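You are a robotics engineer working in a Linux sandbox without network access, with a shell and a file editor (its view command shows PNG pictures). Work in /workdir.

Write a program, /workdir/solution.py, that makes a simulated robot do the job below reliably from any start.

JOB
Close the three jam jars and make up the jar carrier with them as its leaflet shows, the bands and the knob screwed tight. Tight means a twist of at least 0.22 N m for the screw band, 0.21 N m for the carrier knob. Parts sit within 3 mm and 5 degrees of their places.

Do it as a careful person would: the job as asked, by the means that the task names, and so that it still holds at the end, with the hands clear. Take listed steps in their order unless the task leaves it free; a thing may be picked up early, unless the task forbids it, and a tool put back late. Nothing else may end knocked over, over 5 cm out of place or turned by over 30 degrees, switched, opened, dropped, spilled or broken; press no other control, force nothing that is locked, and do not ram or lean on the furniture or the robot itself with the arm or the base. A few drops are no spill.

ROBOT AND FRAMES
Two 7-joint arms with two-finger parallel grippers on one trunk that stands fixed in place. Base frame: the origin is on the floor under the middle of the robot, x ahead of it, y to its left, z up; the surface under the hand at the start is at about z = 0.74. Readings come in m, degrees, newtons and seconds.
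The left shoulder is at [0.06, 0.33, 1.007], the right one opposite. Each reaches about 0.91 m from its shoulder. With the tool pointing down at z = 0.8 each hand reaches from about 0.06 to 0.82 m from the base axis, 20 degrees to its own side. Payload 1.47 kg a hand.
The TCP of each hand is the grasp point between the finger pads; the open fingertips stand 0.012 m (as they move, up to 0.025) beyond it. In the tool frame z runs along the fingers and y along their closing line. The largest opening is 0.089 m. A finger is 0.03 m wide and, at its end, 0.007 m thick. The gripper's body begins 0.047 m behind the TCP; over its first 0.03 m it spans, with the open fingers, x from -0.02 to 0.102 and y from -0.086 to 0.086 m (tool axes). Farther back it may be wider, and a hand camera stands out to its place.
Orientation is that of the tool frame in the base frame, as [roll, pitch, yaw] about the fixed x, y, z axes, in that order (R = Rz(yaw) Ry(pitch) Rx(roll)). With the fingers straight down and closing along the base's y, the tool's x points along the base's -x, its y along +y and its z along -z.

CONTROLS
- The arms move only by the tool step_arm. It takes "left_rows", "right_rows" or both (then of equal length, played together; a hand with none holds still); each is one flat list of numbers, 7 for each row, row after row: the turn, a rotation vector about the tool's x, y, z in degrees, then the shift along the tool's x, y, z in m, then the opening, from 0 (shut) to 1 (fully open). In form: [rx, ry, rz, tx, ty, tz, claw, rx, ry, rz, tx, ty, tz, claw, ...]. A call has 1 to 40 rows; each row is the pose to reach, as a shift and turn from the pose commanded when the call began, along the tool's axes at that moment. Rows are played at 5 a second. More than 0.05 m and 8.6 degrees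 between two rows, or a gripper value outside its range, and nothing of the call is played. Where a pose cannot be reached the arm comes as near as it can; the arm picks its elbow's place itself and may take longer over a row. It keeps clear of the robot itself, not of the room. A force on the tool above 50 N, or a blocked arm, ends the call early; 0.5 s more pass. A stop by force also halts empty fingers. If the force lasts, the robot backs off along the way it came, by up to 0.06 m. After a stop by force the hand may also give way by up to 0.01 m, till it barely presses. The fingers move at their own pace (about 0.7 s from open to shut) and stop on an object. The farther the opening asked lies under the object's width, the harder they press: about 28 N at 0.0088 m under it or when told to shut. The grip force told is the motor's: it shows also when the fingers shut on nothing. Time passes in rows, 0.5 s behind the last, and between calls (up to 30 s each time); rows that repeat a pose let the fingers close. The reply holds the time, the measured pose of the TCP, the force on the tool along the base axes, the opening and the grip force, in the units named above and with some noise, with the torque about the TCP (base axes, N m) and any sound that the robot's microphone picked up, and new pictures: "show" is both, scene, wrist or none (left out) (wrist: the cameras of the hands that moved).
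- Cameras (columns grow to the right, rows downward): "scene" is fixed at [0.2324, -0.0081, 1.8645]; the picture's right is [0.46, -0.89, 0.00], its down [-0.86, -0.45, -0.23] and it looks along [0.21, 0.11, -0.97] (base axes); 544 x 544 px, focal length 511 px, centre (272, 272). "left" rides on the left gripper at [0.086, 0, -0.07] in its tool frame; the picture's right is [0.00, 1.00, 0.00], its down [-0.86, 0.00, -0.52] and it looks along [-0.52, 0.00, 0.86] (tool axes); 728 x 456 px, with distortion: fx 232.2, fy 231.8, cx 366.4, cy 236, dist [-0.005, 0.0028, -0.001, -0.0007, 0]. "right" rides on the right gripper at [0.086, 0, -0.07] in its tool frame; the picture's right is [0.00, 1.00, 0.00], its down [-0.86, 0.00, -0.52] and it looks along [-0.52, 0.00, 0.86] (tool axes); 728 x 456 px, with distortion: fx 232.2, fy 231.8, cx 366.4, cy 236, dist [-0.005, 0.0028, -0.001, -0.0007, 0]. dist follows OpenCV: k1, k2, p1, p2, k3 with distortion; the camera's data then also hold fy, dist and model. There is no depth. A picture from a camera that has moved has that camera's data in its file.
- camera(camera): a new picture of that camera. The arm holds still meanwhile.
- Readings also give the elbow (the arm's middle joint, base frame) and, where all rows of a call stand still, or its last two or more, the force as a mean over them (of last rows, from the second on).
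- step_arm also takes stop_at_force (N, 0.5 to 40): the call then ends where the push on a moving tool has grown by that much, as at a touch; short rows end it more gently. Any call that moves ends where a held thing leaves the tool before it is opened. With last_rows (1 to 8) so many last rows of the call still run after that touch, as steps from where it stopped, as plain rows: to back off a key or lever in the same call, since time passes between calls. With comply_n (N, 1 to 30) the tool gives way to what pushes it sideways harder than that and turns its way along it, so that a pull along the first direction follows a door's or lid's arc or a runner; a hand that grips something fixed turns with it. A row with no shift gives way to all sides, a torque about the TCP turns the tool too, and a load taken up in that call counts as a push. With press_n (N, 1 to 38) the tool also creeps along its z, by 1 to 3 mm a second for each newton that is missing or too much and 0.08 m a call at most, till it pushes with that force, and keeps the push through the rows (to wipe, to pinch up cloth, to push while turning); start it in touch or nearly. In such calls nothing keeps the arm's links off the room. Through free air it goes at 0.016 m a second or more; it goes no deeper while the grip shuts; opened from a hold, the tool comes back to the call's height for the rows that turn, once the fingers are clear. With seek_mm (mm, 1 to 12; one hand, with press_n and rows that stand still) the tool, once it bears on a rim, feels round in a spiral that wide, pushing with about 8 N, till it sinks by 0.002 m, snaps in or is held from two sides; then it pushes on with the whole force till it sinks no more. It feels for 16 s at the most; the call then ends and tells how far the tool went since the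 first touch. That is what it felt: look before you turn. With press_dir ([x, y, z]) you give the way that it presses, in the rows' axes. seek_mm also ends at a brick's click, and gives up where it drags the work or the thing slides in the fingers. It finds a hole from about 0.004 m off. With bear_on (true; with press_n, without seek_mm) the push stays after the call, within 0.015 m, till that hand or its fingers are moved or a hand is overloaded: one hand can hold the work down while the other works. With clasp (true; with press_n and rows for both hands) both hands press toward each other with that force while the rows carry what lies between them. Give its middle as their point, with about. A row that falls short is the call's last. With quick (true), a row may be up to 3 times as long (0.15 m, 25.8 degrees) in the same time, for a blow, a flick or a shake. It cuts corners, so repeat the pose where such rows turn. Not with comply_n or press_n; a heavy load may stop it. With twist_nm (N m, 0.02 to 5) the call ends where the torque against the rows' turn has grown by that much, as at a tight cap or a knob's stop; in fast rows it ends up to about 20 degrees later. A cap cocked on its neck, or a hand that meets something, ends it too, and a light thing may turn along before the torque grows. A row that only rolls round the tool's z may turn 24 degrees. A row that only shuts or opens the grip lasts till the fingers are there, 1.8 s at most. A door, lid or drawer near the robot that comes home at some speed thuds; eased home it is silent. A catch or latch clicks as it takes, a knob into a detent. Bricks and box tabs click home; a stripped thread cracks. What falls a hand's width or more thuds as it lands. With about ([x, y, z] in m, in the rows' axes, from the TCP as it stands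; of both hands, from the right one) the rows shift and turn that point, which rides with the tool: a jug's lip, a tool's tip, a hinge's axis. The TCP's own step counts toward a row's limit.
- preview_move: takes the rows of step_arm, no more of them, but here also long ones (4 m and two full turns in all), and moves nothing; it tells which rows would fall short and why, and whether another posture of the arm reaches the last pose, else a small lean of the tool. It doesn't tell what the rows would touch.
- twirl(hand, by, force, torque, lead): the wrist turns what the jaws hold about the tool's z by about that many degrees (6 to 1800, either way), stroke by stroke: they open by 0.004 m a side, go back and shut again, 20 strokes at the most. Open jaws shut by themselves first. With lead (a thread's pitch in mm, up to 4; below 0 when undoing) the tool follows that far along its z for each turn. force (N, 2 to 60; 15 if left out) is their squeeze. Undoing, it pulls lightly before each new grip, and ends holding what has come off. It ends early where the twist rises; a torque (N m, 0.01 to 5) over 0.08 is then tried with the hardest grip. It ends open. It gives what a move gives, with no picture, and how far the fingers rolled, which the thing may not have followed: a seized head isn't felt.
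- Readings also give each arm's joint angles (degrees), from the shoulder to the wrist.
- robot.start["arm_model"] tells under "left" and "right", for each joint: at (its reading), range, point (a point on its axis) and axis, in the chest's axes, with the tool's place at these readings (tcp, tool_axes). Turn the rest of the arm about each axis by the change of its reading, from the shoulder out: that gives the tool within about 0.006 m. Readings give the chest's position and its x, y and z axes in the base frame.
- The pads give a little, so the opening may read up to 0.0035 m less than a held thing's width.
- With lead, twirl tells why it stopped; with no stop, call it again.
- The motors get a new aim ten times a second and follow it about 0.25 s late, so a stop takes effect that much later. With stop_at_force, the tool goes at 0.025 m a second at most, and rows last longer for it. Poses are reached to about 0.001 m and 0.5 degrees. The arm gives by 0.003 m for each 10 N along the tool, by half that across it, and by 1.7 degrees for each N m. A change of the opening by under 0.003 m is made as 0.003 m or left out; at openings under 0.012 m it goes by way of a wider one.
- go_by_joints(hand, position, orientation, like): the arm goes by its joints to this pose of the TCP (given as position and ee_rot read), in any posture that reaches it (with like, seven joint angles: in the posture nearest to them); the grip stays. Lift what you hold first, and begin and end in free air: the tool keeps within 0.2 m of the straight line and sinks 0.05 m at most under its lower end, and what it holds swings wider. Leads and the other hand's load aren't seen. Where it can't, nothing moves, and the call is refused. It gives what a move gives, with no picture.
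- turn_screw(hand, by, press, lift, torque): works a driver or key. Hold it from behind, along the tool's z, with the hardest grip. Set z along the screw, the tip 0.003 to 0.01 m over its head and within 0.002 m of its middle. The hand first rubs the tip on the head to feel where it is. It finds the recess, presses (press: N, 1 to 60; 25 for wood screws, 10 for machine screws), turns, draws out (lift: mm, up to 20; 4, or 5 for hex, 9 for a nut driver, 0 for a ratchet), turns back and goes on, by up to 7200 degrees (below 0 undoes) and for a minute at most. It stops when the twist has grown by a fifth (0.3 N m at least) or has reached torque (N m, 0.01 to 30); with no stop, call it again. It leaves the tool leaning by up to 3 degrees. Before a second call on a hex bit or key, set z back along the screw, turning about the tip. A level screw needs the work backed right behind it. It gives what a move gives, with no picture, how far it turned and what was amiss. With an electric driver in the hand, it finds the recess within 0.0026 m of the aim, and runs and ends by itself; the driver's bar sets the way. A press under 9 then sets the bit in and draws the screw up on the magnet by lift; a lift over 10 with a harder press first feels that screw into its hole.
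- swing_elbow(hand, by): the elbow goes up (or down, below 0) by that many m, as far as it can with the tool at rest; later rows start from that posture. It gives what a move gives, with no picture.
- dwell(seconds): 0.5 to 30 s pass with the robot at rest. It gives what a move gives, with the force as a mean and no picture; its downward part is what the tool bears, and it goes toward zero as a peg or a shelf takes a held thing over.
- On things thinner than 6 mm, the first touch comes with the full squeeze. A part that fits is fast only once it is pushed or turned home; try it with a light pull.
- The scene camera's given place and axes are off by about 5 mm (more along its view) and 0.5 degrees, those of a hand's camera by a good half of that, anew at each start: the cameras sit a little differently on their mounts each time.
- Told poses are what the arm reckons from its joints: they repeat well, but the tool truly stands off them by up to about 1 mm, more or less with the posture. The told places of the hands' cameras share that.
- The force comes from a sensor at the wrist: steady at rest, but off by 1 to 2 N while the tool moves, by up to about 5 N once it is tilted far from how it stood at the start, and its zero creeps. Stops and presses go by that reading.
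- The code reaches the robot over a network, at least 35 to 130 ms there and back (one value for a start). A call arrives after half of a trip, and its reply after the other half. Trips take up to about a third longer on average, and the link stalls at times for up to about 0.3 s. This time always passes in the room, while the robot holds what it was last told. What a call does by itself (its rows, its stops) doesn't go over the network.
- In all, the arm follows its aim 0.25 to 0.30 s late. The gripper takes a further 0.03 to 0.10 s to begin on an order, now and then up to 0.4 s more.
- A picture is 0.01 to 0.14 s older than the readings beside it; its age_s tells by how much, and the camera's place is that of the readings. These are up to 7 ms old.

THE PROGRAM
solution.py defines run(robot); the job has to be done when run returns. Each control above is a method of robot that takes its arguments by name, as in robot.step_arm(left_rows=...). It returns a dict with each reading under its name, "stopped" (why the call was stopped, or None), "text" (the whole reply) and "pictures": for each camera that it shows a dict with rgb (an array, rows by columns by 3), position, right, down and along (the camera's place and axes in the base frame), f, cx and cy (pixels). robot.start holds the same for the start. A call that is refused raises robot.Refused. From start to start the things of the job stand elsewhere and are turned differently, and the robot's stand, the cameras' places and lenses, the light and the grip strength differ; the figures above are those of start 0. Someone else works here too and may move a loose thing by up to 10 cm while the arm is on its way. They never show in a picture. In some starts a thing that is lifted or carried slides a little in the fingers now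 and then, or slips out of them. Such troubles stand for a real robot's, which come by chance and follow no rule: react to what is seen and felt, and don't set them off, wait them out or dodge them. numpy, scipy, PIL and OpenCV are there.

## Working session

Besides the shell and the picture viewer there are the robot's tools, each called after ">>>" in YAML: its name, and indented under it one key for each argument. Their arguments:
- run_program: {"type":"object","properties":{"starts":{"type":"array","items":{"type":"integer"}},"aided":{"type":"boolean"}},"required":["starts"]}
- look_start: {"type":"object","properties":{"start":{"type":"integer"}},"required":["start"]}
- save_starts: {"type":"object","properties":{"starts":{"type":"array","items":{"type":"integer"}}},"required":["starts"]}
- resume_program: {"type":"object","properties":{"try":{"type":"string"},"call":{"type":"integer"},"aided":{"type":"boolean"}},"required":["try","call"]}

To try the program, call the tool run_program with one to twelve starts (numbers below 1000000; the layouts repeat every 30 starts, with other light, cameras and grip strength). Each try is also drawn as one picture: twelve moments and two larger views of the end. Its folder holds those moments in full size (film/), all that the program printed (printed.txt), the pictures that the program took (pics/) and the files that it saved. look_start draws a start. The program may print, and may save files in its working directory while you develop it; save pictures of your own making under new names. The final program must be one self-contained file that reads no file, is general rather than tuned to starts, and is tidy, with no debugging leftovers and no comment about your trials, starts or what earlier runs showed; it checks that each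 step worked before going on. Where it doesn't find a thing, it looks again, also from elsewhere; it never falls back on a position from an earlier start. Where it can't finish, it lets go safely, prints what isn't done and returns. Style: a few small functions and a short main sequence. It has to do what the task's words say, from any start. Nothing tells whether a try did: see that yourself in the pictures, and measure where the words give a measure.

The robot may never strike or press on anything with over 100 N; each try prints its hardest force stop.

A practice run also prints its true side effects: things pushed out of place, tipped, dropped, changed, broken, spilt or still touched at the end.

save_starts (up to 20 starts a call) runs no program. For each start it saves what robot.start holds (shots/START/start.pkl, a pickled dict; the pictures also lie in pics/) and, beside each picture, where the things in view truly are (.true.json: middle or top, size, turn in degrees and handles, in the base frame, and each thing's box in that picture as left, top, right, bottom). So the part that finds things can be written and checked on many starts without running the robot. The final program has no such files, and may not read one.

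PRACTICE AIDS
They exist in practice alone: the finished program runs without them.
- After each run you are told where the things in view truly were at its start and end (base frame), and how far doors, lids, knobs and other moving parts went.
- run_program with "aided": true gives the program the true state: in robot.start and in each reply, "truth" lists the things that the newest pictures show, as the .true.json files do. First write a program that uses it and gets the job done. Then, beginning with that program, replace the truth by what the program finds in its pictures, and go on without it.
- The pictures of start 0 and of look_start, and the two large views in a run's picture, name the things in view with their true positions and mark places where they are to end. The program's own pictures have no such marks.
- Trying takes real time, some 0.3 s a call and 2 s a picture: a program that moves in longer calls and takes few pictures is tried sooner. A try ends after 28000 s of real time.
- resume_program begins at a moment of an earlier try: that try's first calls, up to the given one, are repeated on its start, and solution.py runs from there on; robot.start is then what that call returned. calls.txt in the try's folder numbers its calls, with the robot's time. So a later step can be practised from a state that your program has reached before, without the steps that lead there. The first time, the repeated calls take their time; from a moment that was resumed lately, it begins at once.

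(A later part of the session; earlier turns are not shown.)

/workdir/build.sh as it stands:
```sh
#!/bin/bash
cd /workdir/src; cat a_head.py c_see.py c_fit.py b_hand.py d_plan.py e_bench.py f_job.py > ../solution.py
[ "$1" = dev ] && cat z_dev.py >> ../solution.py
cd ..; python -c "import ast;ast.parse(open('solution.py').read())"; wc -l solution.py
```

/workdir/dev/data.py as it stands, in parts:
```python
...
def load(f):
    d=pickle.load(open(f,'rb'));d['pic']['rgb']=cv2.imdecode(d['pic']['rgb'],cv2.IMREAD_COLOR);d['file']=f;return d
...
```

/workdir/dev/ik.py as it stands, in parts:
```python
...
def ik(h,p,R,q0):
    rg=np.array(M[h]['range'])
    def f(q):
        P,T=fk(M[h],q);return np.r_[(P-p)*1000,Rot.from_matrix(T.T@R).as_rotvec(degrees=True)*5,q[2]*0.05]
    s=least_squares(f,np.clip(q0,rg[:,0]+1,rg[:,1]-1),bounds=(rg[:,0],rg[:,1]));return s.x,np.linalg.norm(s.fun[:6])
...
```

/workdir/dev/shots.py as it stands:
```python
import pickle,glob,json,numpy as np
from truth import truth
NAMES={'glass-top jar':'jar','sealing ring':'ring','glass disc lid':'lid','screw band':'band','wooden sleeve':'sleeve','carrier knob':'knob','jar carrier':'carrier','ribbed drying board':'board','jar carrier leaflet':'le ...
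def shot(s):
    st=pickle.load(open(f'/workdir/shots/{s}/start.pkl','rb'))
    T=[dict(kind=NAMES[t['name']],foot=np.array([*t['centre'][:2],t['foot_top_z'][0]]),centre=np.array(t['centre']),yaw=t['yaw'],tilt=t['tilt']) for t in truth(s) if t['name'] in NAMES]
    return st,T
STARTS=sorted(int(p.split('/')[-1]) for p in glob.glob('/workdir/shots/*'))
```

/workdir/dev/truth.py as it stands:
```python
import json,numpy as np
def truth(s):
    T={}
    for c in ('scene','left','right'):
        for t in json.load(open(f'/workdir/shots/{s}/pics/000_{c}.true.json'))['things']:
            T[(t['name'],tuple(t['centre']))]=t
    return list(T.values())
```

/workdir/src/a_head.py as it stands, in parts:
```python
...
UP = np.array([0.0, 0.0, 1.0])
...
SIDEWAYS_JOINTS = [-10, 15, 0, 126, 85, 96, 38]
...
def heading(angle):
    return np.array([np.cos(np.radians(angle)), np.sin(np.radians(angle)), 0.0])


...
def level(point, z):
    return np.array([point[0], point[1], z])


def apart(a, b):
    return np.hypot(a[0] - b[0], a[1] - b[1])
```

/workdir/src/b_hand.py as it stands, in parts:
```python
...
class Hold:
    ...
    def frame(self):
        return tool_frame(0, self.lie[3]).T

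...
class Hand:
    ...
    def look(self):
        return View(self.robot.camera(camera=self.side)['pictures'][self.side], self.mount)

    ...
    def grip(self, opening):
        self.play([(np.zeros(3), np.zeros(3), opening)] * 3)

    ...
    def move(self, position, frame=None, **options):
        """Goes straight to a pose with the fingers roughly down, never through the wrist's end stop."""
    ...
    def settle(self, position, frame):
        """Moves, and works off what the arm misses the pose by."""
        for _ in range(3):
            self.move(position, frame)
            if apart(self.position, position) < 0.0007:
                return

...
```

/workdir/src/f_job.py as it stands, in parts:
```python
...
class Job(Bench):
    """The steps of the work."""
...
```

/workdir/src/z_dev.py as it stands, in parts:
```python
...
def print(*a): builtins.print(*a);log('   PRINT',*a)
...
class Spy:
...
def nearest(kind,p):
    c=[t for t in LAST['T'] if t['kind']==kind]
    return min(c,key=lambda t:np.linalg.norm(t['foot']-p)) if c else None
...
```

```bash
cd /workdir && cat src/d_plan.py src/e_bench.py src/f_job.py src/z_dev.py
```

```text
def box(xs, ys, zs):
    axes = (np.linspace(a, b, int((b - a) / 0.008) + 2) for a, b in (xs, ys))
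    return np.array(list(product(*axes, zs)))


def gripper_points(opening):
    """Points on the underside of the gripper, in the tool's frame."""
    half = opening / 2
    tip = np.interp(opening, [0.022, 0.049, 0.07, FULL_OPENING], [0.025, 0.023, 0.018, 0.012])
    finger = np.r_[box((-0.015, 0.015), (half, half + 0.008), [tip]),
                   box((-0.015, 0.015), (half, half + 0.014), [tip - 0.025]),
                   box((-0.015, 0.015), (half, half + 0.028), [-0.022]),
                   box((-0.018, 0.018), (half, half + 0.045), [-0.036]),
                   box((-0.02, 0.02), (0, half), [-0.047]),
                   box((0.02, 0.102), (0, 0.025), [-0.047]),
                   box((-0.042, 0.042), (0, 0.045), [-0.08, -0.14])]
    return np.r_[finger, finger * [1, -1, 1]]


def pockets(carrier):
    return [carrier.foot + POCKET_CIRCLE * heading(carrier.yaw + 120 * k) for k in range(3)]


def columns(thing):
    """The upright cylinders (x, y, radius, top) that hold a thing."""
    x, y, z = thing.foot
    if thing.kind == 'carrier':
        return [(x, y, 0.1, z + 0.008), (x, y, 0.008, z + 0.075), (x, y, 0.004, POST_TOP)] + \
               [(*p[:2], 0.034, z + 0.026) for p in pockets(thing)]
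    if thing.kind == 'board':
        return [(*(thing.foot + s * heading(thing.yaw))[:2], 0.036, z + 0.014) for s in np.linspace(-0.1, 0.1, 7)]
    return [(x, y, KINDS[thing.kind].radius, z + KINDS[thing.kind].height)]


def room(points, things):
    """How far each point is from the nearest thing, which it has to pass over or beside."""
    leaflets = [t for t in things if t.kind == 'leaflet']
    x, y, radius, top = np.array([c for t in things if t not in leaflets for c in columns(t)]).T
    beside = np.hypot(points[:, :1] - x, points[:, 1:2] - y) - radius
    free = np.maximum(beside, points[:, 2:] - top).min(axis=1)
    for leaflet in leaflets:
        back, side, up = ((points - leaflet.foot) @ turned(UP * leaflet.yaw)).T
        face = np.maximum(-back, 0.59 * up - 0.81 * back)
        free = np.minimum(free, np.max([face, abs(side) - 0.21, up - 0.265], axis=0))
    return free


def hold_offset(kind, tilt):
    """Where the foot of a part lies in the frame of the tool that has taken it with this tilt."""
    height = KINDS[kind].grip + 0.011 * np.sin(np.radians(tilt))
    return tool_frame(0, tilt).T @ [0, WALL_GRIP * (kind == 'ring'), -height]


def fit_of_turns(hand, kind, foot, tilt, turns, things):
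    """For each turn of the hand at a part: the room that the gripper has, or -1 out of reach."""
    points, rooms = gripper_points(KINDS[kind].opening), []
    for turn in turns:
        frame = tool_frame(turn, tilt)
        position = foot - frame @ hold_offset(kind, tilt)
        can = abs(hand.wrist_angle(position, turn)) < 160 and hand.reaches(position + 0.02 * UP, frame)
        rooms.append(room(position + points @ frame.T, things).min() if can else -1)
    return np.array(rooms)


def best_turn(hand, kind, foot, tilt, things, turns=np.arange(-180, 180, 10)):
    """The turn of the hand that suits a part at this place best, and its cost."""
    rooms = fit_of_turns(hand, kind, foot, tilt, turns, things)
    costs = np.maximum(0.02 - rooms, 0) * 100 + abs(hand.wrist_angle(foot, turns)) / 400
    costs[rooms < 0.002] = np.inf
    return turns[costs.argmin()], costs.min()


def longest_stroke(hand, kind, foot, things, most):
    """The turn at which the longest free clockwise stroke at a part begins, and its length."""
    turns = azimuth(foot - hand.shoulder) + np.arange(155, -156, -5)
    free = fit_of_turns(hand, kind, foot, 0, turns, things) > 0.004
    runs = np.split(np.arange(len(turns)), np.flatnonzero(np.diff(free)) + 1)
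    run = max(runs, key=lambda r: len(r) * free[r[0]])
    length = min(5 * (len(run) - 1), most) * free[run[0]]
    return turns[run].mean() + length / 2, length




class Bench:
    """What is known of the things on the table, and the looks that keep it up to date."""

    def __init__(self, robot):
        self.robot = robot
        self.hands = [Hand(robot, 'left'), Hand(robot, 'right')]
        self.views = []
        self.carrier = None
        self.fixtures = []
        self.loose = []
        self.stacks = [[], [], [], []]

    def things(self, without=()):
        every = [self.carrier, *self.fixtures, *self.loose, *sum(self.stacks, [])]
        return [t for t in every if t not in without]

    def other(self, hand):
        return self.hands[hand is self.hands[0]]

    def seat(self, kind, place):
        return level([*pockets(self.carrier), self.carrier.foot][place], TABLE + KINDS[kind].seat)

    def wanted(self, kind):
        return KINDS[kind].count - sum(t.kind == kind for t in sum(self.stacks, []))

    def survey(self):
        """Finds all things, from further viewpoints too as long as one is missing."""
        self.views = []
        for viewpoints in (((0.38, 0.45), (0.64, 0.36), (0.5, 0.06)), ((0.5, 0.3), (0.34, 0.15), (0.68, 0.1))):
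            for hand in self.hands:
                self.other(hand).park()
                hand.opening = FULL_OPENING
                for x, y in viewpoints:
                    hand.travel(np.array([x, y * hand.sign, TABLE + 0.34]), tool_frame(0, 20), TABLE + 0.25)
                    self.views.append(hand.look())
            hand.park()
            self.views.append(View(self.robot.camera(camera='scene')['pictures']['scene']))
            carriers = find(self.views, 'carrier')
            if carriers and self.take_stock(carriers[0]):
                return
        if not carriers:
            raise Trouble('the carrier is nowhere to be seen')

    def take_stock(self, carrier):
        """Notes the things that the survey shows, and tells whether all are there."""
        if self.carrier is None:
            self.carrier = carrier
            self.fixtures = find(self.views, 'leaflet', yaws=range(-21, 22, 3))[:1]
        elif apart(carrier.foot, self.carrier.foot) > 0.008:
            self.shift_carrier(carrier.foot, self.carrier.yaw)
        boards = find(self.views, 'board', yaws=range(0, 180, 4))[:1]
        self.fixtures = [t for t in self.fixtures if t.kind == 'leaflet'] + boards
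        self.loose = [t for t in find(self.views, 'ring', BOARD_TOP) if boards and room(t.foot[None], boards) < 0.001]
        for kind in KINDS:
            others = [self.carrier, *self.fixtures, *self.loose]
            found = [t for t in find(self.views, kind) if room(t.foot[None], others) > 0.004]
            self.loose += found[:max(self.wanted(kind) - sum(t.kind == kind for t in self.loose), 0)]
        return len(self.loose) >= sum(map(self.wanted, KINDS))

    def calibrate(self):
        """Each hand looks at the carrier and the parts round it from four sides, to learn how its camera sits."""
        for hand in self.hands:
            self.other(hand).park()
            out, views = azimuth(self.carrier.foot - hand.shoulder), []
            back = np.clip(apart(self.carrier.foot, hand.shoulder) - 0.6, 0, 0.09)
            for turn, height in ((-135, 0.2), (-45, 0.27), (45, 0.2), (135, 0.27)):
                position = level(self.carrier.foot - back * heading(out), TABLE + height)
                hand.travel(position, tool_frame(out + turn), TABLE + 0.2)
                views.append(hand.look())
            hand.mount = calibrate(views, [self.carrier, *(t for t in self.loose if t.kind in ('jar', 'ring', 'band'))])
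        self.see_carrier(hand, hand.look(), 60)

    def shift_carrier(self, foot, yaw):
        for thing in sum(self.stacks, []):
            thing.foot = foot + turned(UP * (yaw - self.carrier.yaw)) @ (thing.foot - self.carrier.foot)
        self.carrier.foot, self.carrier.yaw = foot, yaw

    def see_carrier(self, hand, view, swing=4):
        """Measures the carrier's place and turn, from higher up if need be."""
        foot = locate(view, 'carrier', self.carrier.foot, 0.01)
        for rise in (0, 0.05, 0.05):
            if foot is None:
                if rise:
                    hand.move(hand.position + rise * UP)
                    view = hand.look()
                foot, swing = spot(view, 'carrier', self.carrier.foot, 0.13), 60
        if foot is None:
            raise Trouble('the carrier is no longer where it stood')
        self.shift_carrier(foot, self.carrier.yaw)
        edges = [outline(view, stack[-1].kind, stack[-1].foot) if stack else outline(view, 'pocket', pocket)
                 for stack, pocket in zip(self.stacks, pockets(self.carrier))]
        change, _ = fit_edges(view, np.concatenate(edges), foot, [[0, 0, 0, 0, 0, swing]])
        self.shift_carrier(foot, self.carrier.yaw + change[5])

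    def see_seat(self, view, kind, place):
        """Where the foot of a part has to go: on the jar or lid that stands there, else on the carrier itself."""
        seat, stack = self.seat(kind, place), self.stacks[place]
        if kind not in ('ring', 'lid', 'band'):
            return seat
        mark, below = {'ring': ('jar', stack[0]), 'lid': ('mouth', stack[0]), 'band': ('lid', stack[-1])}[kind]
        foot = locate(view, mark, level(seat, below.foot[2]), 0.004)
        if foot is None:
            raise Trouble(f'the seat of the {kind} does not show')
        return level(foot, seat[2])

    def free_spot(self, hands):
        """The bare place on the table with the most room round it that these hands reach."""
        spots = grid(np.arange(0.3, 0.75, 0.01), np.arange(-0.45, 0.45, 0.01), [TABLE])
        spots = spots[[all(0.3 < apart(s, h.shoulder) < 0.68 for h in hands) for s in spots]]
        bare = np.max([view.share('table', spots[:, None] + disc(0, 0.02, 0.045)) for view in self.views], axis=0)
        rooms = np.minimum(room(spots, self.things()), 0.09) - abs(spots[:, 0] - 0.5) / 50
        return spots[(rooms + (bare > 0.97)).argmax()]


@dataclass
class Plan:
    cost: float
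    hand: Hand
    part: Thing
    tilt: float
    turn: float


class Job(Bench):
    """The steps of the work."""

    def plan(self, kind, goal, below, upright):
        """The best hand, part and way to hold it for bringing a part to the goal, if there is one."""
        plans = []
        for hand, tilt in product(self.hands, [0] if upright else [0, 10, 20, 30, 40]):
            _, put_cost = best_turn(hand, kind, goal, tilt, self.things(below))
            for part in (t for t in self.loose if t.kind == kind and put_cost < np.inf):
                turn, take_cost = self.take_turn(hand, part, tilt)
                cost = put_cost + take_cost + tilt / 20 + apart(part.foot, hand.shoulder) + apart(goal, hand.shoulder)
                plans.append(Plan(cost, hand, part, tilt, turn))
        return min((p for p in plans if p.cost < np.inf), key=lambda p: p.cost, default=None)

    def take_turn(self, hand, part, tilt):
        boards = [t for t in self.fixtures if t.kind == 'board']
        if part.kind == 'ring' and part.foot[2] > TABLE + BOARD_TOP / 2:
            turns = boards[0].yaw + np.array([-90, 90])
            return best_turn(hand, 'ring', part.foot, tilt, self.things([part, *boards]), turns)
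        return best_turn(hand, part.kind, part.foot, tilt, self.things([part]))

    def take(self, plan):
        hand, part, kind = plan.hand, plan.part, KINDS[plan.part.kind]
        frame, offset = tool_frame(plan.turn, plan.tilt), hold_offset(part.kind, plan.tilt)
        self.other(hand).park()
        if abs(hand.joints[2]) > 45:
            hand.park()
        hand.opening = kind.opening
        hand.travel(level(part.foot - frame @ offset, part.foot[2] + kind.height + 0.10), frame, TABLE + 0.21)
        foot = spot(hand.look(), part.kind, part.foot, 0.02)
        if foot is None:
            raise Trouble(f'the {part.kind} is no longer where it stood')
        part.foot, position = foot, foot - frame @ offset
        hand.settle(level(position, foot[2] + kind.height + 0.04), frame)
        if locate(hand.look(), part.kind, foot, 0.003) is None:
            raise Trouble(f'the {part.kind} is no longer where it stood')
        touch = part.kind == 'ring'
        hand.move(position - 0.002 * touch * UP, frame, stop_at_force=3 if touch else 6)
        if hand.position[2] > position[2] + 0.003:
            raise Trouble(f'the fingers met something over the {part.kind}')
        self.grasp(hand, part, plan.tilt)
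        self.loose.remove(part)

    def grasp(self, hand, part, tilt):
        """Shuts the fingers on a standing part, and makes sure by their gap and by sight that they have it."""
        kind = KINDS[part.kind]
        hand.grip(0)
        if abs(hand.width - kind.width) < 0.003:
            x, _, z = hand.frame.T @ (part.foot + kind.height * UP - hand.position)
            lie = np.array([x, hold_offset(part.kind, tilt)[1], z, tilt])
            hand.hold = Hold(part, kind.height, lie, np.zeros(4))
            seen, share = hand.see_hold(hand.look(), 0.002)
            hand.hold.bias = (seen - lie) * np.all(abs(seen - lie) < [0.002, 0.002, 0.002, 3])
            if share > 0.3 and np.all(abs(seen - lie) < [0.004, 0.004, 0.004, 8]):
                return
        hand.hold = None
        hand.grip(kind.opening)
        raise Trouble(f'the fingers missed the {part.kind}')

    def bring(self, hand, kind, goal, below):
        """Carries the held thing to where the camera sees past it onto the goal; tells the hand's turn."""
        hold = hand.hold
        grip_foot = goal + (hold.length - KINDS[hold.part.kind].height) * UP
        turn, cost = best_turn(hand, hold.part.kind, grip_foot, hold.lie[3], self.things(below))
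        if cost == np.inf:
            raise Trouble(f'this hand cannot bring the {kind} to its place')
        frame, height = tool_frame(turn, hold.lie[3]), POST_TOP + 0.02 + np.linalg.norm(hold.foot())
        hand.travel(level(goal - frame @ hold.foot(), height), frame, height)
        return turn

    def lower(self, hand, goal, turn, entry):
        """Lowers the held thing upright till it bears on something; tells how far over the goal that is."""
        frame = tool_frame(turn, hand.hold.lie[3])
        position = goal - frame @ hand.hold.foot()
        hand.move(level(position, hand.position[2]), frame)
        hand.settle(position + (entry + 0.006) * UP, frame)
        hand.move(position - 0.005 * UP, frame, stop_at_force=2 if hand.hold.part.kind == 'ring' else 4)
        return hand.position[2] - position[2]

    def put_on(self, hand, kind, place):
        """Puts the held thing on its seat, feeling for the way in where it meets a rim."""
        for _ in range(3):
            expected = self.seat(kind, place)
            turn = self.bring(hand, kind, expected, self.stacks[place])
            view = hand.look()
            hand.review_hold(view)
            self.see_carrier(hand, view)
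            if apart(self.seat(kind, place), expected) > 0.01:
                continue
            goal = self.see_seat(view, kind, place)
            short = self.lower(hand, goal, turn, KINDS[kind].entry - KINDS[kind].seat)
            if short > 0.0025 and kind != 'ring':
                shift = hand.seek()
                short, goal = short + shift[2], level(goal + shift, goal[2])
            if short < 0.0025:
                return self.leave(hand, goal)
        raise Trouble(f'the {kind} does not go onto its seat')

    def set_down(self, hand, at):
        """Stands the held thing on the table."""
        turn = self.bring(hand, hand.hold.part.kind, at, [])
        with suppress(Trouble):
            hand.review_hold(hand.look())
        self.lower(hand, at, turn, 0.012)
        self.loose.append(self.leave(hand, at))

    def leave(self, hand, foot):
        """Lets go of the held thing, whose foot is at this place, and draws the hand up off it."""
        part, top = hand.hold.part, foot[2] + hand.hold.length
        part.foot = level(foot, top - KINDS[part.kind].height)
        hand.let_go(part.kind)
        hand.move(level(hand.position, top + 0.075))
        return part

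    def check_seated(self, hand, part):
        foot = locate(hand.look(), part.kind, part.foot - RING_DROP * (part.kind == 'ring') * UP, 0.004)
        if foot is None or apart(foot, part.foot) > 0.005:
            raise Trouble(f'the {part.kind} does not sit in its place')
        part.foot = foot

    def fit(self, kind, place):
        """Brings a part of this kind to its place, by way of the table if it has to change hands."""
        for _ in range(7):
            try:
                self.draw_carrier_near()
                plan = self.plan(kind, self.seat(kind, place), self.stacks[place], kind in ('ring', 'band', 'knob'))
                if plan:
                    self.take(plan)
                    part = self.put_on(plan.hand, kind, place)
                    self.check_seated(plan.hand, part)
                    self.stacks[place].append(part)
                    return plan.hand
                at = self.free_spot(self.hands)
                plan = self.plan(kind, at, [], kind == 'ring')
                if plan is None:
                    raise self.robot.Refused(f'no {kind} is within reach')
                self.take(plan)
                self.set_down(plan.hand, at)
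            except Trouble as trouble:
                last = trouble
                print('Looking again:', trouble)
                self.empty_hands()
                self.survey()
        raise last

    def empty_hands(self):
        for hand in self.hands:
            if hand.hold:
                with suppress(Trouble):
                    self.set_down(hand, self.free_spot([hand]))

    def draw_carrier_near(self):
        """Draws the carrier by its post till an upright hand reaches all its places."""
        def far(shift, margin):
            places = [*(level(p, TABLE + 0.14) for p in pockets(self.carrier)), level(self.carrier.foot, TABLE + 0.205)]
            return not all(any(h.reaches(p + shift + margin * heading(azimuth(p - h.shoulder)), tool_frame(0))
                               for h in self.hands) for p in places)

        if not far(0, 0):
            return
        others = [*self.fixtures, *self.loose]
        shifts = [length * heading(way) for length in np.arange(0.01, 0.17, 0.01) for way in range(90, 271, 10)]
        shifts = [s for s in shifts if not far(s, 0.012)
                  and room(self.carrier.foot + np.linspace(0.2, 1, 5)[:, None] * s, others).min() > 0.105]
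        if not shifts:
            return
        hand = min(self.hands, key=lambda h: apart(self.carrier.foot, h.shoulder))
        self.other(hand).park()
        position = level(self.carrier.foot, POST_TOP - 0.012)
        frame = hand.leaning(position + 0.06 * UP, tool_frame(azimuth(position - hand.shoulder)))
        hand.opening = 0.04
        hand.travel(position + 0.06 * UP, frame, TABLE + 0.21)
        self.see_carrier(hand, hand.look())
        if apart(self.carrier.foot, position) < 0.01:
            hand.move(level(self.carrier.foot, position[2]), frame, stop_at_force=6)
            hand.grip(0)
            hand.slide(shifts[0], stop_at_force=30)
            hand.grip(0.04)
            self.shift_carrier(level(hand.position, TABLE), self.carrier.yaw)
            hand.move(hand.position + 0.06 * UP)
            self.see_carrier(hand, hand.look(), 30)

    def close_jar(self, hand, place):
        """Runs the band down in the pocket, then lifts the jar out for the other hand to hold while it is tightened."""
        stack = self.stacks[place]
        band = stack[-1]
        position = level(band.foot, TABLE + 0.111)
        turn, length = longest_stroke(hand, 'band', position - KINDS['band'].grip * UP, self.things(stack), 120)
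        hand.move(level(position, hand.position[2]), tool_frame(turn))
        hand.run_on(position, turn, length)
        hand.settle(position - 0.004 * UP, tool_frame(turn - length / 2))
        hand.grip(0)
        hand.hold = Hold(band, CLOSED_JAR, np.array([0, 0, 0.005, 0]), np.zeros(4))
        hand.review_hold(hand.look())
        self.stacks[place] = []
        self.tighten_band(hand, self.other(hand))
        self.put_on(hand, 'jar', place)
        self.check_seated(hand, band)
        self.stacks[place] = stack

    def see_height(self, hand, part, travel):
        """Where a part is that has run down its thread by up to this much."""
        view, foot = hand.look(), part.foot - travel / 2 * UP
        change, _ = fit_edges(view, outline(view, part.kind, foot), foot, [*sideways(0.004), [0, 0, travel / 2, 0, 0, 0]])
        return foot + change[:3]

    def tighten_band(self, hand, holder):
        sideways = np.c_[-UP, [holder.sign, 0, 0], [0, -holder.sign, 0]]
        beside = np.array([0, 0.1 * holder.sign, 0])
        holder.grip(FULL_OPENING)
        holder.swing_to(STATION + 2 * beside - 0.03 * UP, turned([holder.sign * 0.5, 0, 0]) @ sideways, SIDEWAYS_JOINTS)
        hand.travel(STATION, tool_frame(0), TABLE + 0.27)
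        hand.review_hold(hand.look())
        hold = hand.hold
        hand.move(STATION, tool_frame(0, hold.lie[3]))
        top = hand.position + hand.frame @ hold.lie[:3]
        holder.slide(top - 0.063 * UP + beside - holder.position)
        holder.slide(top - 0.063 * UP - holder.position, stop_at_force=8)
        holder.grip(0)
        if abs(holder.width - KINDS['jar'].width) > 0.003:
            raise Trouble('the second hand missed the jar')
        hand.let_go('band')
        hand.tighten('band', top, 0, 90, 6, 3)
        hand.move(top, tool_frame(0))
        hand.grip(0)
        hand.hold = Hold(hold.part, CLOSED_JAR, np.array([0, 0, 0.004, 0]), np.zeros(4))
        hand.review_hold(hand.look())
        holder.grip(FULL_OPENING)
        holder.slide(2 * beside + 0.04 * UP)
        holder.park()

    def screw_knob(self, hand):
        knob = self.stacks[3][-1]
        position = level(knob.foot, TABLE + 0.176)
        turn, length = longest_stroke(hand, 'knob', position - KINDS['knob'].grip * UP, self.things(self.stacks[3]), 270)
        hand.move(level(position, hand.position[2]), tool_frame(turn))
        hand.tighten('knob', position, turn, length, 16, 8)
        hand.move(position + 0.05 * UP)
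        knob.foot = self.see_height(hand, knob, 0.008)

    def make_up(self):
        self.survey()
        self.calibrate()
        for kind in ('jar', 'ring', 'lid', 'band'):
            supply = np.mean([t.foot for t in self.loose if t.kind == kind] or [self.carrier.foot], axis=0)
            for place in sorted(range(3), key=lambda k: -apart(self.seat(kind, k), supply)):
                hand = self.fit(kind, place)
                if kind == 'band':
                    self.close_jar(hand, place)
        self.fit('sleeve', 3)
        self.screw_knob(self.fit('knob', 3))


def run(robot):
    job = Job(robot)
    try:
        job.make_up()
        print('The carrier is made up; the bands and the knob are tight.')
    except (Trouble, robot.Refused) as trouble:
        print('Not finished:', trouble)
        job.empty_hands()
    for hand in job.hands:
        hand.park()


# ---------------- development only ----------------
import pickle,builtins,inspect,traceback
NAMES={'glass-top jar':'jar','sealing ring':'ring','glass disc lid':'lid','screw band':'band','wooden sleeve':'sleeve','carrier knob':'knob','jar carrier':'carrier','ribbed drying board':'board','jar carrier leaflet':'leaflet'}
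DATA=[];LAST={'T':[]}
LOG=open('log.txt','w',buffering=1)
np.set_printoptions(precision=4,suppress=True,linewidth=200)
def log(*a): builtins.print(*a,file=LOG)
def print(*a): builtins.print(*a);log('   PRINT',*a)
def stack(n=3):
    f=inspect.currentframe().f_back.f_back;o=[]
    while f and len(o)<n:
        if f.f_code.co_name not in('play','w','run','look','<genexpr>'):o.append(f.f_code.co_name)
        f=f.f_back
    return '<'.join(o)
_read=Hand.read
def read(self,r):
    s=_read(self,r)
    ex=' | '.join(l for l in r['text'].split('\n') if not l.startswith(('left_','right_','chest','time_s')) and 'joints allow' not in l and not l.startswith('truth'))[:220] if r['time_s']>0 else ''
    q=r[self.side+'_joint angles']
    log(f"{r['time_s']:.1f}",self.side[0],stack(),self.position.round(4).tolist(),r[self.side+'_ee_rot'],'F',self.force.tolist(),'T',self.twist,'w',self.width,'q',round(q[2]),round(q[6]),ex)
    return s
Hand.read=read
class Spy:
    def __init__(s,r): s.r=r;s.job=None
    def __getattr__(s,k): return getattr(s.r,k)
    def camera(s,camera):
        r=s.r.camera(camera=camera);pic=dict(r['pictures'][camera])
        T=[dict(kind=NAMES[t['name']],foot=np.array([*t['centre'][:2],t['foot_top_z'][0]]),centre=np.array(t['centre']),yaw=t['yaw'],tilt=t['tilt']) for t in r.get('truth',[]) if t['name'] in NAMES]
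        pic['rgb']=cv2.imencode('.png',np.ascontiguousarray(pic['rgb']))[1]
        d=dict(pic=pic,truth=T,tag=stack(2),cam=camera);LAST['T']=T
        for h in LAST['job'].hands:
            if h.side==camera: d.update(position=h.position,frame=h.frame,width=h.width,mount=h.mount,hold=h.hold and dict(kind=h.hold.part.kind,lie=h.hold.lie,bias=h.hold.bias))
        pickle.dump(d,open('d%03d.pkl'%len(DATA),'wb'));log('   PIC',len(DATA),d['tag']);DATA.append(0)
        return r
def nearest(kind,p):
    c=[t for t in LAST['T'] if t['kind']==kind]
    return min(c,key=lambda t:np.linalg.norm(t['foot']-p)) if c else None
def wrap_(owner,name,after):
    f=owner[name] if isinstance(owner,dict) else getattr(owner,name)
    def w(*a,**k):
        r=f(*a,**k)
        try: after(r,*a,**k)
        except Exception: log('DEVERR',traceback.format_exc())
        return r
    owner.__setitem__(name,w) if isinstance(owner,dict) else setattr(owner,name,w)
def a_fit(r,*a,**k): LAST['share']=r[1]
wrap_(globals(),'fit_edges',a_fit)
def a_loc(r,view,kind,foot,span):
    t=nearest({'mouth':'jar'}.get(kind,kind),foot)
    log('   LOC',kind,stack(3),r,'share %.2f'%LAST['share'],'moved',None if r is None else ((r-foot)[:2]*1000).round(1),'ERR',None if t is None or r is None else ((r-t['foot'])*1000).round(1),t and t['tilt'])
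wrap_(globals(),'locate',a_loc)
def a_hold(r,hand,view,span):
    h=hand.hold;top=hand.position+hand.frame@h.lie[:3];t=nearest(h.part.kind,top);tr=None
    if t: tr=((hand.frame.T@(t['centre']-hand.position)+h.frame()[:,2]*KINDS[h.part.kind].height/2-h.lie[:3])*1000).round(1),t['tilt']
    log('   HOLD',h.part.kind,stack(2),span,((r[0]-h.lie)*[1000,1000,1000,1]).round(1),'share %.2f'%r[1],'TRUE',tr)
wrap_(Hand,'see_hold',a_hold)
wrap_(Job,'lower',lambda r,s,hand,*a:log('   SHORT',hand.hold.part.kind,round(r*1000,1)))
wrap_(Hand,'seek',lambda r,s:log('   SEEK',(r*1000).round(1)))
wrap_(Hand,'wring',lambda r,s:log('   TWIST',r))
wrap_(Job,'plan',lambda r,s,kind,goal,*a:log('   PLAN',kind,goal,r and (r.hand.side,r.part.foot,r.tilt,r.turn)))
wrap_(Job,'see_height',lambda r,s,hand,part,tr:log('   HEIGHT',part.kind,r,'share %.2f'%LAST['share'],(nearest(part.kind,r) or {}).get('foot')))
def a_car(r,s,*a):
    t=nearest('carrier',s.carrier.foot);log('   CARRIER',s.carrier.foot,round(s.carrier.yaw,1),'share %.2f'%LAST['share'],t and round((s.carrier.yaw-t['yaw']-30+60)%120-60,1))
wrap_(Bench,'see_carrier',a_car)
wrap_(Bench,'take_stock',lambda r,s,c:log('   STOCK',r,[(t.kind,t.foot.round(3).tolist(),t.yaw) for t in [s.carrier,*s.fixtures,*s.loose]]))
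wrap_(globals(),'calibrate',lambda r,*a:log('   MOUNT',(r*[1000,1000,1000,1,1,1]).round(2)))
wrap_(Bench,'__init__',lambda r,s,robot:LAST.update(job=s))
_run=run
def run(robot):
    try: _run(Spy(robot))
    except Exception:
        log(traceback.format_exc());raise
```

```bash
cd /workdir && ./build.sh && cat dev/kin.py dev/ik.py dev/lib.py dev/rep.py && ls shots | head -50 && ls
```

```text
999 solution.py
import numpy as np,pickle
from scipy.spatial.transform import Rotation as Rot
def fk(m,q,full=False):
    R=np.eye(3);t=np.zeros(3);pts=[];ax=[]
    for a,p,at,qi in zip(m['axis'],m['point'],m['at'],q):
        a=np.array(a);a=a/np.linalg.norm(a);p=np.array(p)
        pts.append(R@p+t);ax.append(R@a)
        Q=Rot.from_rotvec(a*np.radians(qi-at)).as_matrix()
        t=R@(p-Q@p)+t;R=R@Q
    o=np.array([0,0,1.007])
    P=R@np.array(m['tcp'])+t+o;T=R@np.array(m['tool_axes']).T
    return (P,T,np.array(pts)+o,np.array(ax)) if full else (P,T)
import sys;sys.path.insert(0,'/workdir/dev')
import numpy as np,pickle
from kin import fk
from scipy.spatial.transform import Rotation as Rot
from scipy.optimize import least_squares
M=pickle.load(open('/workdir/shots/0/start.pkl','rb'))['arm_model']
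def ik(h,p,R,q0):
    rg=np.array(M[h]['range'])
    def f(q):
        P,T=fk(M[h],q);return np.r_[(P-p)*1000,Rot.from_matrix(T.T@R).as_rotvec(degrees=True)*5,q[2]*0.05]
    s=least_squares(f,np.clip(q0,rg[:,0]+1,rg[:,1]-1),bounds=(rg[:,0],rg[:,1]));return s.x,np.linalg.norm(s.fun[:6])
if __name__=='__main__':
  rng=np.random.default_rng(0)
  for h,sg in(('left',1),('right',-1)):
    for up in(1,-1):
      for al in(-90,-70):
        a=np.radians(al*sg);z=np.array([np.cos(a),np.sin(a),0]);x=np.array([0,0,up]);R=np.c_[x,np.cross(z,x),z]
        out=set()
        for k in range(25):
            q,e=ik(h,np.array([0.5,0,1.0]),R,np.r_[0,-10,0,100,rng.uniform(-170,170),rng.uniform(-90,170),rng.uniform(-170,170)])
            if e<1: out.add(tuple(np.round(q).astype(int).tolist()))
        print(h,'cam up' if up>0 else 'cam down',al,out)
import sys;sys.path.insert(0,'/workdir/dev')
exec(''.join(open(f'/workdir/src/{n}.py').read() for n in('a_head','c_see','c_fit','b_hand','d_plan','e_bench','f_job')))
np.set_printoptions(precision=3,suppress=True,linewidth=200)
from data import *
from shots import shot,STARTS
def alld(pat='*'):
    return [load(f) for f in sorted(glob.glob(f'/workdir/runs/{pat}/d*.pkl'))]
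import re
def tagged(pat,rx):
    """(picture, following log line) for the pictures whose following lines match rx"""
    out=[]
    for r in sorted(sum((glob.glob('/workdir/runs/'+a) for a in pat.split()),[])):
        n=None
        for l in open(r+'/log.txt'):
            if l.startswith('   PIC'): n=int(l.split()[1])
            elif n is not None and re.search(rx,l):
                out.append((load(f'{r}/d{n:03d}.pkl'),l));n=None
    return out
def vw(d): return View(d['pic'],d.get('mount',np.zeros(6)))
def near(d,kind,p):
    c=[t for t in d['truth'] if t['kind']==kind]
    return min(c,key=lambda t:np.linalg.norm(t['foot']-p)) if c else None
import sys,re,glob,numpy as np
for r in sorted(sum((glob.glob('/workdir/runs/'+a) for a in sys.argv[1:]),[])):
    L=open(r+'/log.txt').read().split('\n');print('==',r[14:],len(L));tw=[];errs=[];sh=[];t='0'
    for i,l in enumerate(L):
        if l[:1].isdigit():t=l.split()[0]
        show=False
        if l.startswith('   LOC'):
            m=re.search(r'ERR \[ *(\S+) +(\S+)',l)
            if m: errs.append(np.hypot(float(m[1]),float(m[2])));show=errs[-1]>2
            show|=' None share' in l
        elif l.startswith('   HOLD'):
            m=re.search(r'(0\.0\d+) \[([^\]]*)\] share (\S+)',l);v=np.array(m[2].split(),float)
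            tr=re.search(r'TRUE \(array\(\[([^\]]*)\]\), (\d+)',l)
            big=tr and (abs(np.array(tr[1].split(','),float))[:2].max()>2 or int(tr[2])>2 or abs(float(tr[1].split(',')[2]))>(3.5 if 'band' in l else 1.5))
            show=big or float(m[3])<0.4 and m[1]!='0.012' or (m[1]=='0.002' and 'grasp' not in l and (abs(v)>[1.5,1.5,3.5 if 'band' in l else 2,2.5]).any()) or 'grasp' in l and (abs(v)>[2,2,2,3]).any()
        elif l.startswith('   SHORT'): show=abs(float(l.split()[2]))>2.4
        elif l.startswith('   TWIST'): tw.append(float(l.split()[1]))
        elif l.startswith(('   PRINT','   SEEK','   HEIGHT','DEVERR','Traceback')): show=True
        elif 'left the tool' in l or 'heard' in l or 'blocked' in l or 'above 50' in l: print('  ',l[:70],'...',l[l.find(' w '):][:150])
        if show: print('  ',t,re.sub(r' +',' ',l.replace('array',''))[:170])
    print('   twists',tw,'loc err p50/p95',np.percentile(errs or [0],[50,95]).round(1))
0
1
10
11
12
13
14
15
16
17
18
19
2
3
30
31
32
33
34
35
36
37
38
39
4
40
41
42
43
44
45
46
47
48
49
5
6
60
61
62
63
64
65
66
67
68
69
7
70
71
build.sh
dev
exp
exp.sh
m_scene.png
old
pics
runs
shots
solution.py
src
start0
stats.py
t.png
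t.py
t2.png
```

```bash
cd /workdir && cat dev/shots.py dev/data.py; cat exp.sh; ls exp runs | head -120; python -c "
import pickle
M=pickle.load(open('shots/0/start.pkl','rb'))['arm_model']
import pprint;pprint.pprint(M['left'])"
```

```text
import pickle,glob,json,numpy as np
from truth import truth
NAMES={'glass-top jar':'jar','sealing ring':'ring','glass disc lid':'lid','screw band':'band','wooden sleeve':'sleeve','carrier knob':'knob','jar carrier':'carrier','ribbed drying board':'board','jar carrier leaflet':'leaflet'}
def shot(s):
    st=pickle.load(open(f'/workdir/shots/{s}/start.pkl','rb'))
    T=[dict(kind=NAMES[t['name']],foot=np.array([*t['centre'][:2],t['foot_top_z'][0]]),centre=np.array(t['centre']),yaw=t['yaw'],tilt=t['tilt']) for t in truth(s) if t['name'] in NAMES]
    return st,T
STARTS=sorted(int(p.split('/')[-1]) for p in glob.glob('/workdir/shots/*'))
import pickle,glob,cv2,numpy as np
def load(f):
    d=pickle.load(open(f,'rb'));d['pic']['rgb']=cv2.imdecode(d['pic']['rgb'],cv2.IMREAD_COLOR);d['file']=f;return d
def sheet(ims,cols,out,sc=1):
    ims=[cv2.resize(i,None,fx=sc,fy=sc,interpolation=cv2.INTER_AREA if sc<1 else cv2.INTER_CUBIC) for i in ims]
    h=max(i.shape[0] for i in ims);w=max(i.shape[1] for i in ims)
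    W=np.zeros((h*((len(ims)+cols-1)//cols),w*cols,3),np.uint8)
    for k,i in enumerate(ims):W[h*(k//cols):h*(k//cols)+i.shape[0],w*(k%cols):w*(k%cols)+i.shape[1]]=i
    cv2.imwrite(out,W[:,:,::-1])
def label(im,t):
    im=np.ascontiguousarray(im).copy();cv2.putText(im,t,(4,14),0,0.5,(255,255,0),1);return im
#!/bin/bash
# builds solution.py from the sources, the logger and an experiment that defines trial(job)
cd /workdir; ./build.sh dev >/dev/null
cat >> solution.py <<'F'
def make_up(self): trial(self)
Job.make_up=make_up
F
cat $1 >> solution.py; python -c "import ast;ast.parse(open('solution.py').read())"
exp:
table1.py
table2.py

runs:
002_start1
003_start0
004_start0
005_start0
006_start0
007_start0
008_start0
009_start4
010_start4
011_start4
012_start0
013_start0
014_start0
015_start0
016_start31
016_start33
016_start34
016_start35
016_start36
016_start37
019_start35
020_start31
020_start34
020_start36
020_start38
020_start39
020_start40
021_start41
021_start42
021_start43
021_start44
021_start45
021_start46
021_start47
021_start48
021_start49
021_start60
022_start41
023_start41
{'at': [37.29, -21.25, -14.87, 117.7, -5.37, 82.83, -155.89],
 'axis': [[0.0, 0.0, -1.0],
          [0.6058, 0.7956, 0.0],
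          [0.2883, -0.2195, -0.932],
          [0.3952, 0.9139, -0.093],
          [-0.9062, 0.4045, 0.1231],
          [0.4076, 0.9132, -0.0001],
          [-0.0015, 0.0008, 1.0]],
 'point': [[0.06, 0.33, 0.0],
           [0.06, 0.33, 0.0],
           [-0.0245, 0.3943, 0.2731],
           [0.0213, 0.3764, 0.2915],
           [0.3433, 0.2406, 0.3259],
           [0.3433, 0.2406, 0.3259],
           [0.4129, 0.2096, 0.229]],
 'range': [[-175.0, 175.0],
           [-116.0, 118.0],
           [-175.0, 175.0],
           [-3.0, 181.0],
           [-175.0, 175.0],
           [-95.0, 178.0],
           [-175.0, 175.0]],
 'slides': [False, False, False, False, False, False, False],
 'tcp': [0.4131, 0.2095, 0.0792],
 'tool_axes': [[-1.0, -0.0011, -0.0015],
               [-0.0011, 1.0, -0.0008],
               [0.0015, -0.0008, -1.0]]}
```

View /workdir/start0/pics/000_scene.png

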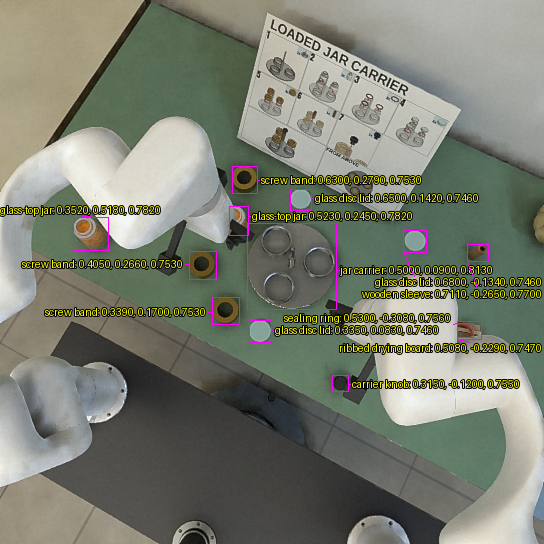

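```bash
cd /workdir && cat > dev/r1.py <<'E'
from lib import *
from ik import *
import sys
# reach of a level holder, camera down
for h,sg in(('left',1),):
  for z in (0.86,0.95):
   for x,y in((0.42,0.15),(0.42,-0.08),(0.55,0.2),(0.55,-0.08),(0.66,0.15),(0.66,-0.05)):
    row=[]
    for az in range(-180,61,15):
        zt=heading(az*sg);R=np.c_[-UP,np.cross(zt,-UP),zt];p=np.array([x,y*sg,z])
        q,e=ik(h,p,R,np.array(SIDEWAYS_JOINTS))
        w=p-0.247*zt-[0.06,0.33*sg,1.007]
        o=w-(w@zt)*zt;d=np.linalg.norm(w-0.076*o/np.linalg.norm(o))
        row.append(f"{az}:{'ok' if e<1 else '--'}({d:.2f},{q[4]:.0f},{q[5]:.0f},{q[6]:.0f})" if e<1 else f'{az}:--({d:.2f})')
    print(h,x,y,z,' '.join(row))
E
python dev/r1.py
```

```text
left 0.42 0.15 0.86 -180:ok(0.63,25,145,21) -165:ok(0.59,33,134,25) -150:ok(0.55,41,124,26) -135:ok(0.50,49,115,25) -120:ok(0.44,57,106,23) -105:ok(0.38,67,99,20) -90:ok(0.32,79,93,15) -75:ok(0.26,94,89,9) -60:ok(0.21,112,89,4) -45:ok(0.18,136,91,-1) -30:ok(0.17,171,95,-1) -15:ok(0.17,129,42,-109) 0:ok(0.19,120,84,-103) 15:ok(0.24,122,124,-103) 30:ok(0.29,126,149,-105) 45:ok(0.35,128,164,-108) 60:ok(0.42,138,177,-104)
left 0.42 -0.08 0.86 -180:--(0.71) -165:--(0.65) -150:ok(0.60,64,117,43) -135:ok(0.53,72,104,37) -120:ok(0.47,83,94,30) -105:ok(0.40,97,87,24) -90:ok(0.35,115,82,17) -75:ok(0.32,136,80,10) -60:ok(0.31,160,79,4) -45:ok(0.31,175,80,-23) -30:ok(0.31,175,95,-56) -15:ok(0.33,175,116,-69) 0:ok(0.38,175,133,-74) 15:ok(0.43,175,146,-77) 30:ok(0.50,175,155,-78) 45:ok(0.56,175,160,-78) 60:--(0.63)
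left 0.55 0.2 0.86 -180:--(0.75) -165:--(0.72) -150:--(0.68) -135:ok(0.63,56,133,46) -120:ok(0.58,59,118,38) -105:ok(0.52,67,106,33) -90:ok(0.45,77,97,28) -75:ok(0.39,91,90,22) -60:ok(0.33,107,85,16) -45:ok(0.29,128,83,9) -30:ok(0.27,152,83,4) -15:ok(0.27,175,83,-8) 0:ok(0.27,175,94,-48) 15:ok(0.29,139,98,-99) 30:ok(0.33,140,123,-99) 45:ok(0.39,175,149,-75) 60:ok(0.45,175,159,-77)
left 0.55 -0.08 0.86 -180:--(0.82) -165:--(0.77) -150:--(0.71) -135:--(0.65) -120:ok(0.59,81,100,46) -105:ok(0.52,92,89,37) -90:ok(0.47,107,80,29) -75:ok(0.42,126,74,20) -60:ok(0.40,148,71,12) -45:ok(0.40,172,69,3) -30:ok(0.40,175,74,-46) -15:ok(0.40,175,93,-67) 0:ok(0.43,175,111,-74) 15:ok(0.48,175,126,-78) 30:ok(0.54,175,136,-79) 45:ok(0.61,175,140,-79) 60:--(0.67)
left 0.66 0.15 0.86 -180:--(0.86) -165:--(0.83) -150:--(0.79) -135:--(0.74) -120:--(0.68) -105:ok(0.61,76,107,50) -90:ok(0.55,85,95,41) -75:ok(0.48,98,85,32) -60:ok(0.43,115,78,24) -45:ok(0.40,135,73,16) -30:ok(0.39,158,71,7) -15:ok(0.39,175,70,-18) 0:ok(0.39,175,84,-58) 15:ok(0.40,175,103,-71) 30:ok(0.44,175,120,-76) 45:ok(0.50,175,133,-78) 60:ok(0.56,175,141,-79)
left 0.66 -0.05 0.86 -180:--(0.91) -165:--(0.86) -150:--(0.81) -135:--(0.75) -120:--(0.68) -105:ok(0.62,88,93,54) -90:ok(0.56,100,81,42) -75:ok(0.51,117,72,31) -60:ok(0.48,137,66,21) -45:ok(0.47,160,62,10) -30:ok(0.47,175,61,-23) -15:ok(0.47,175,75,-62) 0:ok(0.48,175,93,-73) 15:ok(0.52,175,109,-78) 30:ok(0.58,175,119,-80) 45:--(0.64) 60:--(0.70)
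left 0.42 0.15 0.95 -180:ok(0.62,29,151,26) -165:ok(0.58,37,140,30) -150:ok(0.54,44,130,32) -135:ok(0.49,51,120,32) -120:ok(0.43,59,111,31) -105:ok(0.36,68,103,29) -90:ok(0.30,80,95,27) -75:ok(0.23,94,88,24) -60:ok(0.18,113,80,21) -45:ok(0.15,139,71,16) -30:ok(0.16,172,64,4) -15:ok(0.15,175,78,-62) 0:ok(0.16,175,115,-76) 15:ok(0.20,175,145,-81) 30:ok(0.27,175,164,-84) 45:ok(0.33,175,175,-85) 60:ok(0.40,105,169,-141)
left 0.42 -0.08 0.95 -180:--(0.69) -165:ok(0.64,69,135,62) -150:ok(0.58,67,119,49) -135:ok(0.52,73,106,43) -120:ok(0.45,83,95,39) -105:ok(0.39,96,86,33) -90:ok(0.33,114,77,27) -75:ok(0.30,135,70,19) -60:ok(0.29,160,64,9) -45:ok(0.30,167,53,-111) -30:ok(0.29,157,80,-107) -15:ok(0.31,150,105,-107) 0:ok(0.36,175,-29,102) 15:ok(0.42,175,-52,100) 30:ok(0.48,175,-77,99) 45:--(0.55) 60:--(0.61)
left 0.55 0.2 0.95 -180:--(0.74) -165:--(0.71) -150:--(0.67) -135:ok(0.62,59,135,50) -120:ok(0.56,62,121,44) -105:ok(0.50,69,109,40) -90:ok(0.43,78,99,37) -75:ok(0.37,91,90,32) -60:ok(0.31,107,81,27) -45:ok(0.27,127,74,21) -30:ok(0.25,152,67,12) -15:ok(0.26,175,63,-20) 0:ok(0.25,175,84,-75) 15:ok(0.27,175,112,-82) 30:ok(0.31,175,134,-85) 45:ok(0.37,139,142,-112) 60:ok(0.43,133,153,-116)
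left 0.55 -0.08 0.95 -180:--(0.81) -165:--(0.76) -150:--(0.70) -135:ok(0.64,79,116,66) -120:ok(0.57,82,101,52) -105:ok(0.51,92,88,44) -90:ok(0.45,106,78,37) -75:ok(0.40,124,68,29) -60:ok(0.38,146,61,18) -45:ok(0.39,171,57,5) -30:ok(0.39,175,67,-76) -15:ok(0.39,175,91,-84) 0:ok(0.42,175,111,-86) 15:ok(0.47,175,127,-87) 30:--(0.53) 45:--(0.59) 60:--(0.66)
left 0.66 0.15 0.95 -180:--(0.85) -165:--(0.82) -150:--(0.78) -135:--(0.72) -120:--(0.66) -105:ok(0.60,78,108,55) -90:ok(0.53,85,95,47) -75:ok(0.47,97,84,40) -60:ok(0.41,114,74,33) -45:ok(0.38,134,66,23) -30:ok(0.37,157,60,12) -15:ok(0.38,175,57,-46) 0:ok(0.37,175,79,-81) 15:ok(0.39,175,102,-85) 30:ok(0.42,175,121,-87) 45:ok(0.48,87,-86,127) 60:--(0.55)
left 0.66 -0.05 0.95 -180:--(0.90) -165:--(0.86) -150:--(0.80) -135:--(0.74) -120:--(0.67) -105:ok(0.61,88,93,58) -90:ok(0.54,99,80,48) -75:ok(0.49,115,68,39) -60:ok(0.46,135,59,28) -45:ok(0.45,158,52,14) -30:ok(0.46,175,50,-56) -15:ok(0.45,175,72,-83) 0:ok(0.47,175,93,-86) 15:ok(0.51,78,-71,123) 30:--(0.56) 45:--(0.63) 60:--(0.69)
```

```bash
cd /workdir && cat exp/table2.py && cat > exp/drop1.py <<'E'
def tru(job,hand,kind,p):
    hand.look();t=nearest(kind,p);return t
def trial(job):
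    hand=job.hands[0];hand.opening=0
    p0=hand.position.copy();R=hand.frame.copy()
    foot=level(p0,0.748)
    for h,off in ((0.075,0),(0.075,0.003),(0.14,0),(0.14,0.002),(0.18,0),(0.18,0.002),(0.14,0.004)):
        hand.move(p0+0.03*UP,R);hand.settle(p0+h*UP+off*R[:,0],R)
        hand.grip(0.06)
        hand.grip(0.07)
        t=tru(job,hand,'jar',foot);print(h,off,t['foot'],t['tilt'])
        if t['tilt']>3 or apart(t['foot'],foot)>0.004: return
        hand.settle(level(t['foot'],p0[2]),R);hand.grip(0)
def run(robot):
    job=Job(Spy(robot));trial(job)
E
./exp.sh exp/drop1.py
```

```text
def show(h,tag):
    h.look()
    t={t['kind']:t for t in LAST['T'] if t['kind'] in('jar','band') and apart(t['foot'],h.position)<0.02}
    log('   EXP',tag,'F',h.force,'T',h.twist,h.position, len(t)==2 and (t['jar']['foot'].round(3).tolist(),t['jar']['yaw'],wrap(t['band']['yaw']-t['jar']['yaw']),round(t['band']['foot'][2]-t['jar']['foot'][2],3)))
def trial(job):
    h=job.hands[0];h.opening=0
    log('   EXP grip force',job.robot.start['left_gripper_force'])
    h.slide(0.035*UP)
    h.move(np.array([0.52,-0.01,0.88]),tool_frame(20))
    h.move(np.array([0.52,-0.01,0.845]))
    h.move(np.array([0.52,-0.01,0.83]),stop_at_force=4);show(h,'down')
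    for f in (20,25,25,30,30,35):
        h.grip(0.067);h.move(level(h.position,0.842),tool_frame(20));h.grip(0)
        S=[]
        for k in range(8):
            s=h.play([(UP*a,np.zeros(3),0) for a in ([0,0,2,4] if k==0 else [2,4])],press_n=f);S.append((h.twist,round(h.force[2]),round((0.842-h.position[2])*1000)))
            if h.position[2]<0.826:break
        log('   EXP',f,[(float(a),int(b),int(c)) for a,b,c in S]);show(h,'end')
    h.grip(0.067);h.slide(0.05*UP)
```

>>> resume_program:
  try: "021_start41"
  call: 260
  aided: true

```text
start 41: the program ran to its end; ended at 478 s after 12 calls; force stops 0; side effects: none; picture: runs/024_start41/film.png
truly, at the start (base frame, m): jar carrier middle [0.561, 0.12, 0.813], turned -92.0 degrees; glass-top jar middle [0.53, 0.502, 0.782], turned 41.0 degrees; sealing ring middle [0.495, -0.108, 0.756], turned -87.0 degrees; glass disc lid middle [0.365, -0.061, 0.746], turned -84.0 degrees; glass-top jar middle [0.417, 0.296, 0.782], turned 163.0 degrees; sealing ring middle [0.499, -0.19, 0.756], turned -87.0 degrees; glass disc lid middle [0.718, -0.076, 0.746], turned -168.0 degrees; glass-top jar middle [0.42, 0.399, 0.782], turned 173.0 degrees; sealing ring middle [0.503, -0.272, 0.756], turned -87.0 degrees; glass disc lid middle [0.601, -0.035, 0.746], turned -79.0 degrees; wooden sleeve middle [0.771, -0.175, 0.77], turned 97.0 degrees; screw band middle [0.66, 0.293, 0.753], turned -179.0 degrees; screw band middle [0.725, 0.146, 0.753], turned -125.0 degrees; screw band middle [0.575, 0.362, 0.753], turned -1.0 degrees; carrier knob middle [0.575, -0.21, 0.755], turned -6.0 degrees; ribbed drying board middle [0.499, -0.19, 0.747], turned -87.0 degrees
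truly, at the end (base frame, m): jar carrier middle [0.561, 0.12, 0.813], turned -92.0 degrees; glass-top jar middle [0.595, 0.172, 0.79], turned 82.0 degrees; sealing ring middle [0.596, 0.171, 0.824], turned -61.0 degrees; glass disc lid middle [0.595, 0.172, 0.832], turned -14.0 degrees; glass-top jar middle [0.499, 0.121, 0.79], turned -7.0 degrees; glass disc lid middle [0.578, 0.081, 0.836], turned 125.0 degrees; glass-top jar middle [0.585, 0.072, 0.796], turned 76.0 degrees; sealing ring middle [0.5, 0.121, 0.824], turned -125.0 degrees; glass disc lid middle [0.5, 0.121, 0.832], turned -150.0 degrees; wooden sleeve middle [0.771, -0.175, 0.77], turned 97.0 degrees; screw band middle [0.66, 0.293, 0.753], turned -179.0 degrees; screw band middle [0.725, 0.146, 0.753], turned -125.0 degrees; screw band middle [0.579, 0.08, 0.833], turned -141.0 degrees; carrier knob middle [0.575, -0.21, 0.755], turned -6.0 degrees; jar carrier leaflet middle [0.888, 0.094, 0.873], turned -91.0 degrees; ribbed drying board middle [0.499, -0.191, 0.747], turned -87.0 degrees
0.075 0 [0.591 0.064 0.748] 0
0.075 0.003 [0.585 0.072 0.744] 16
```

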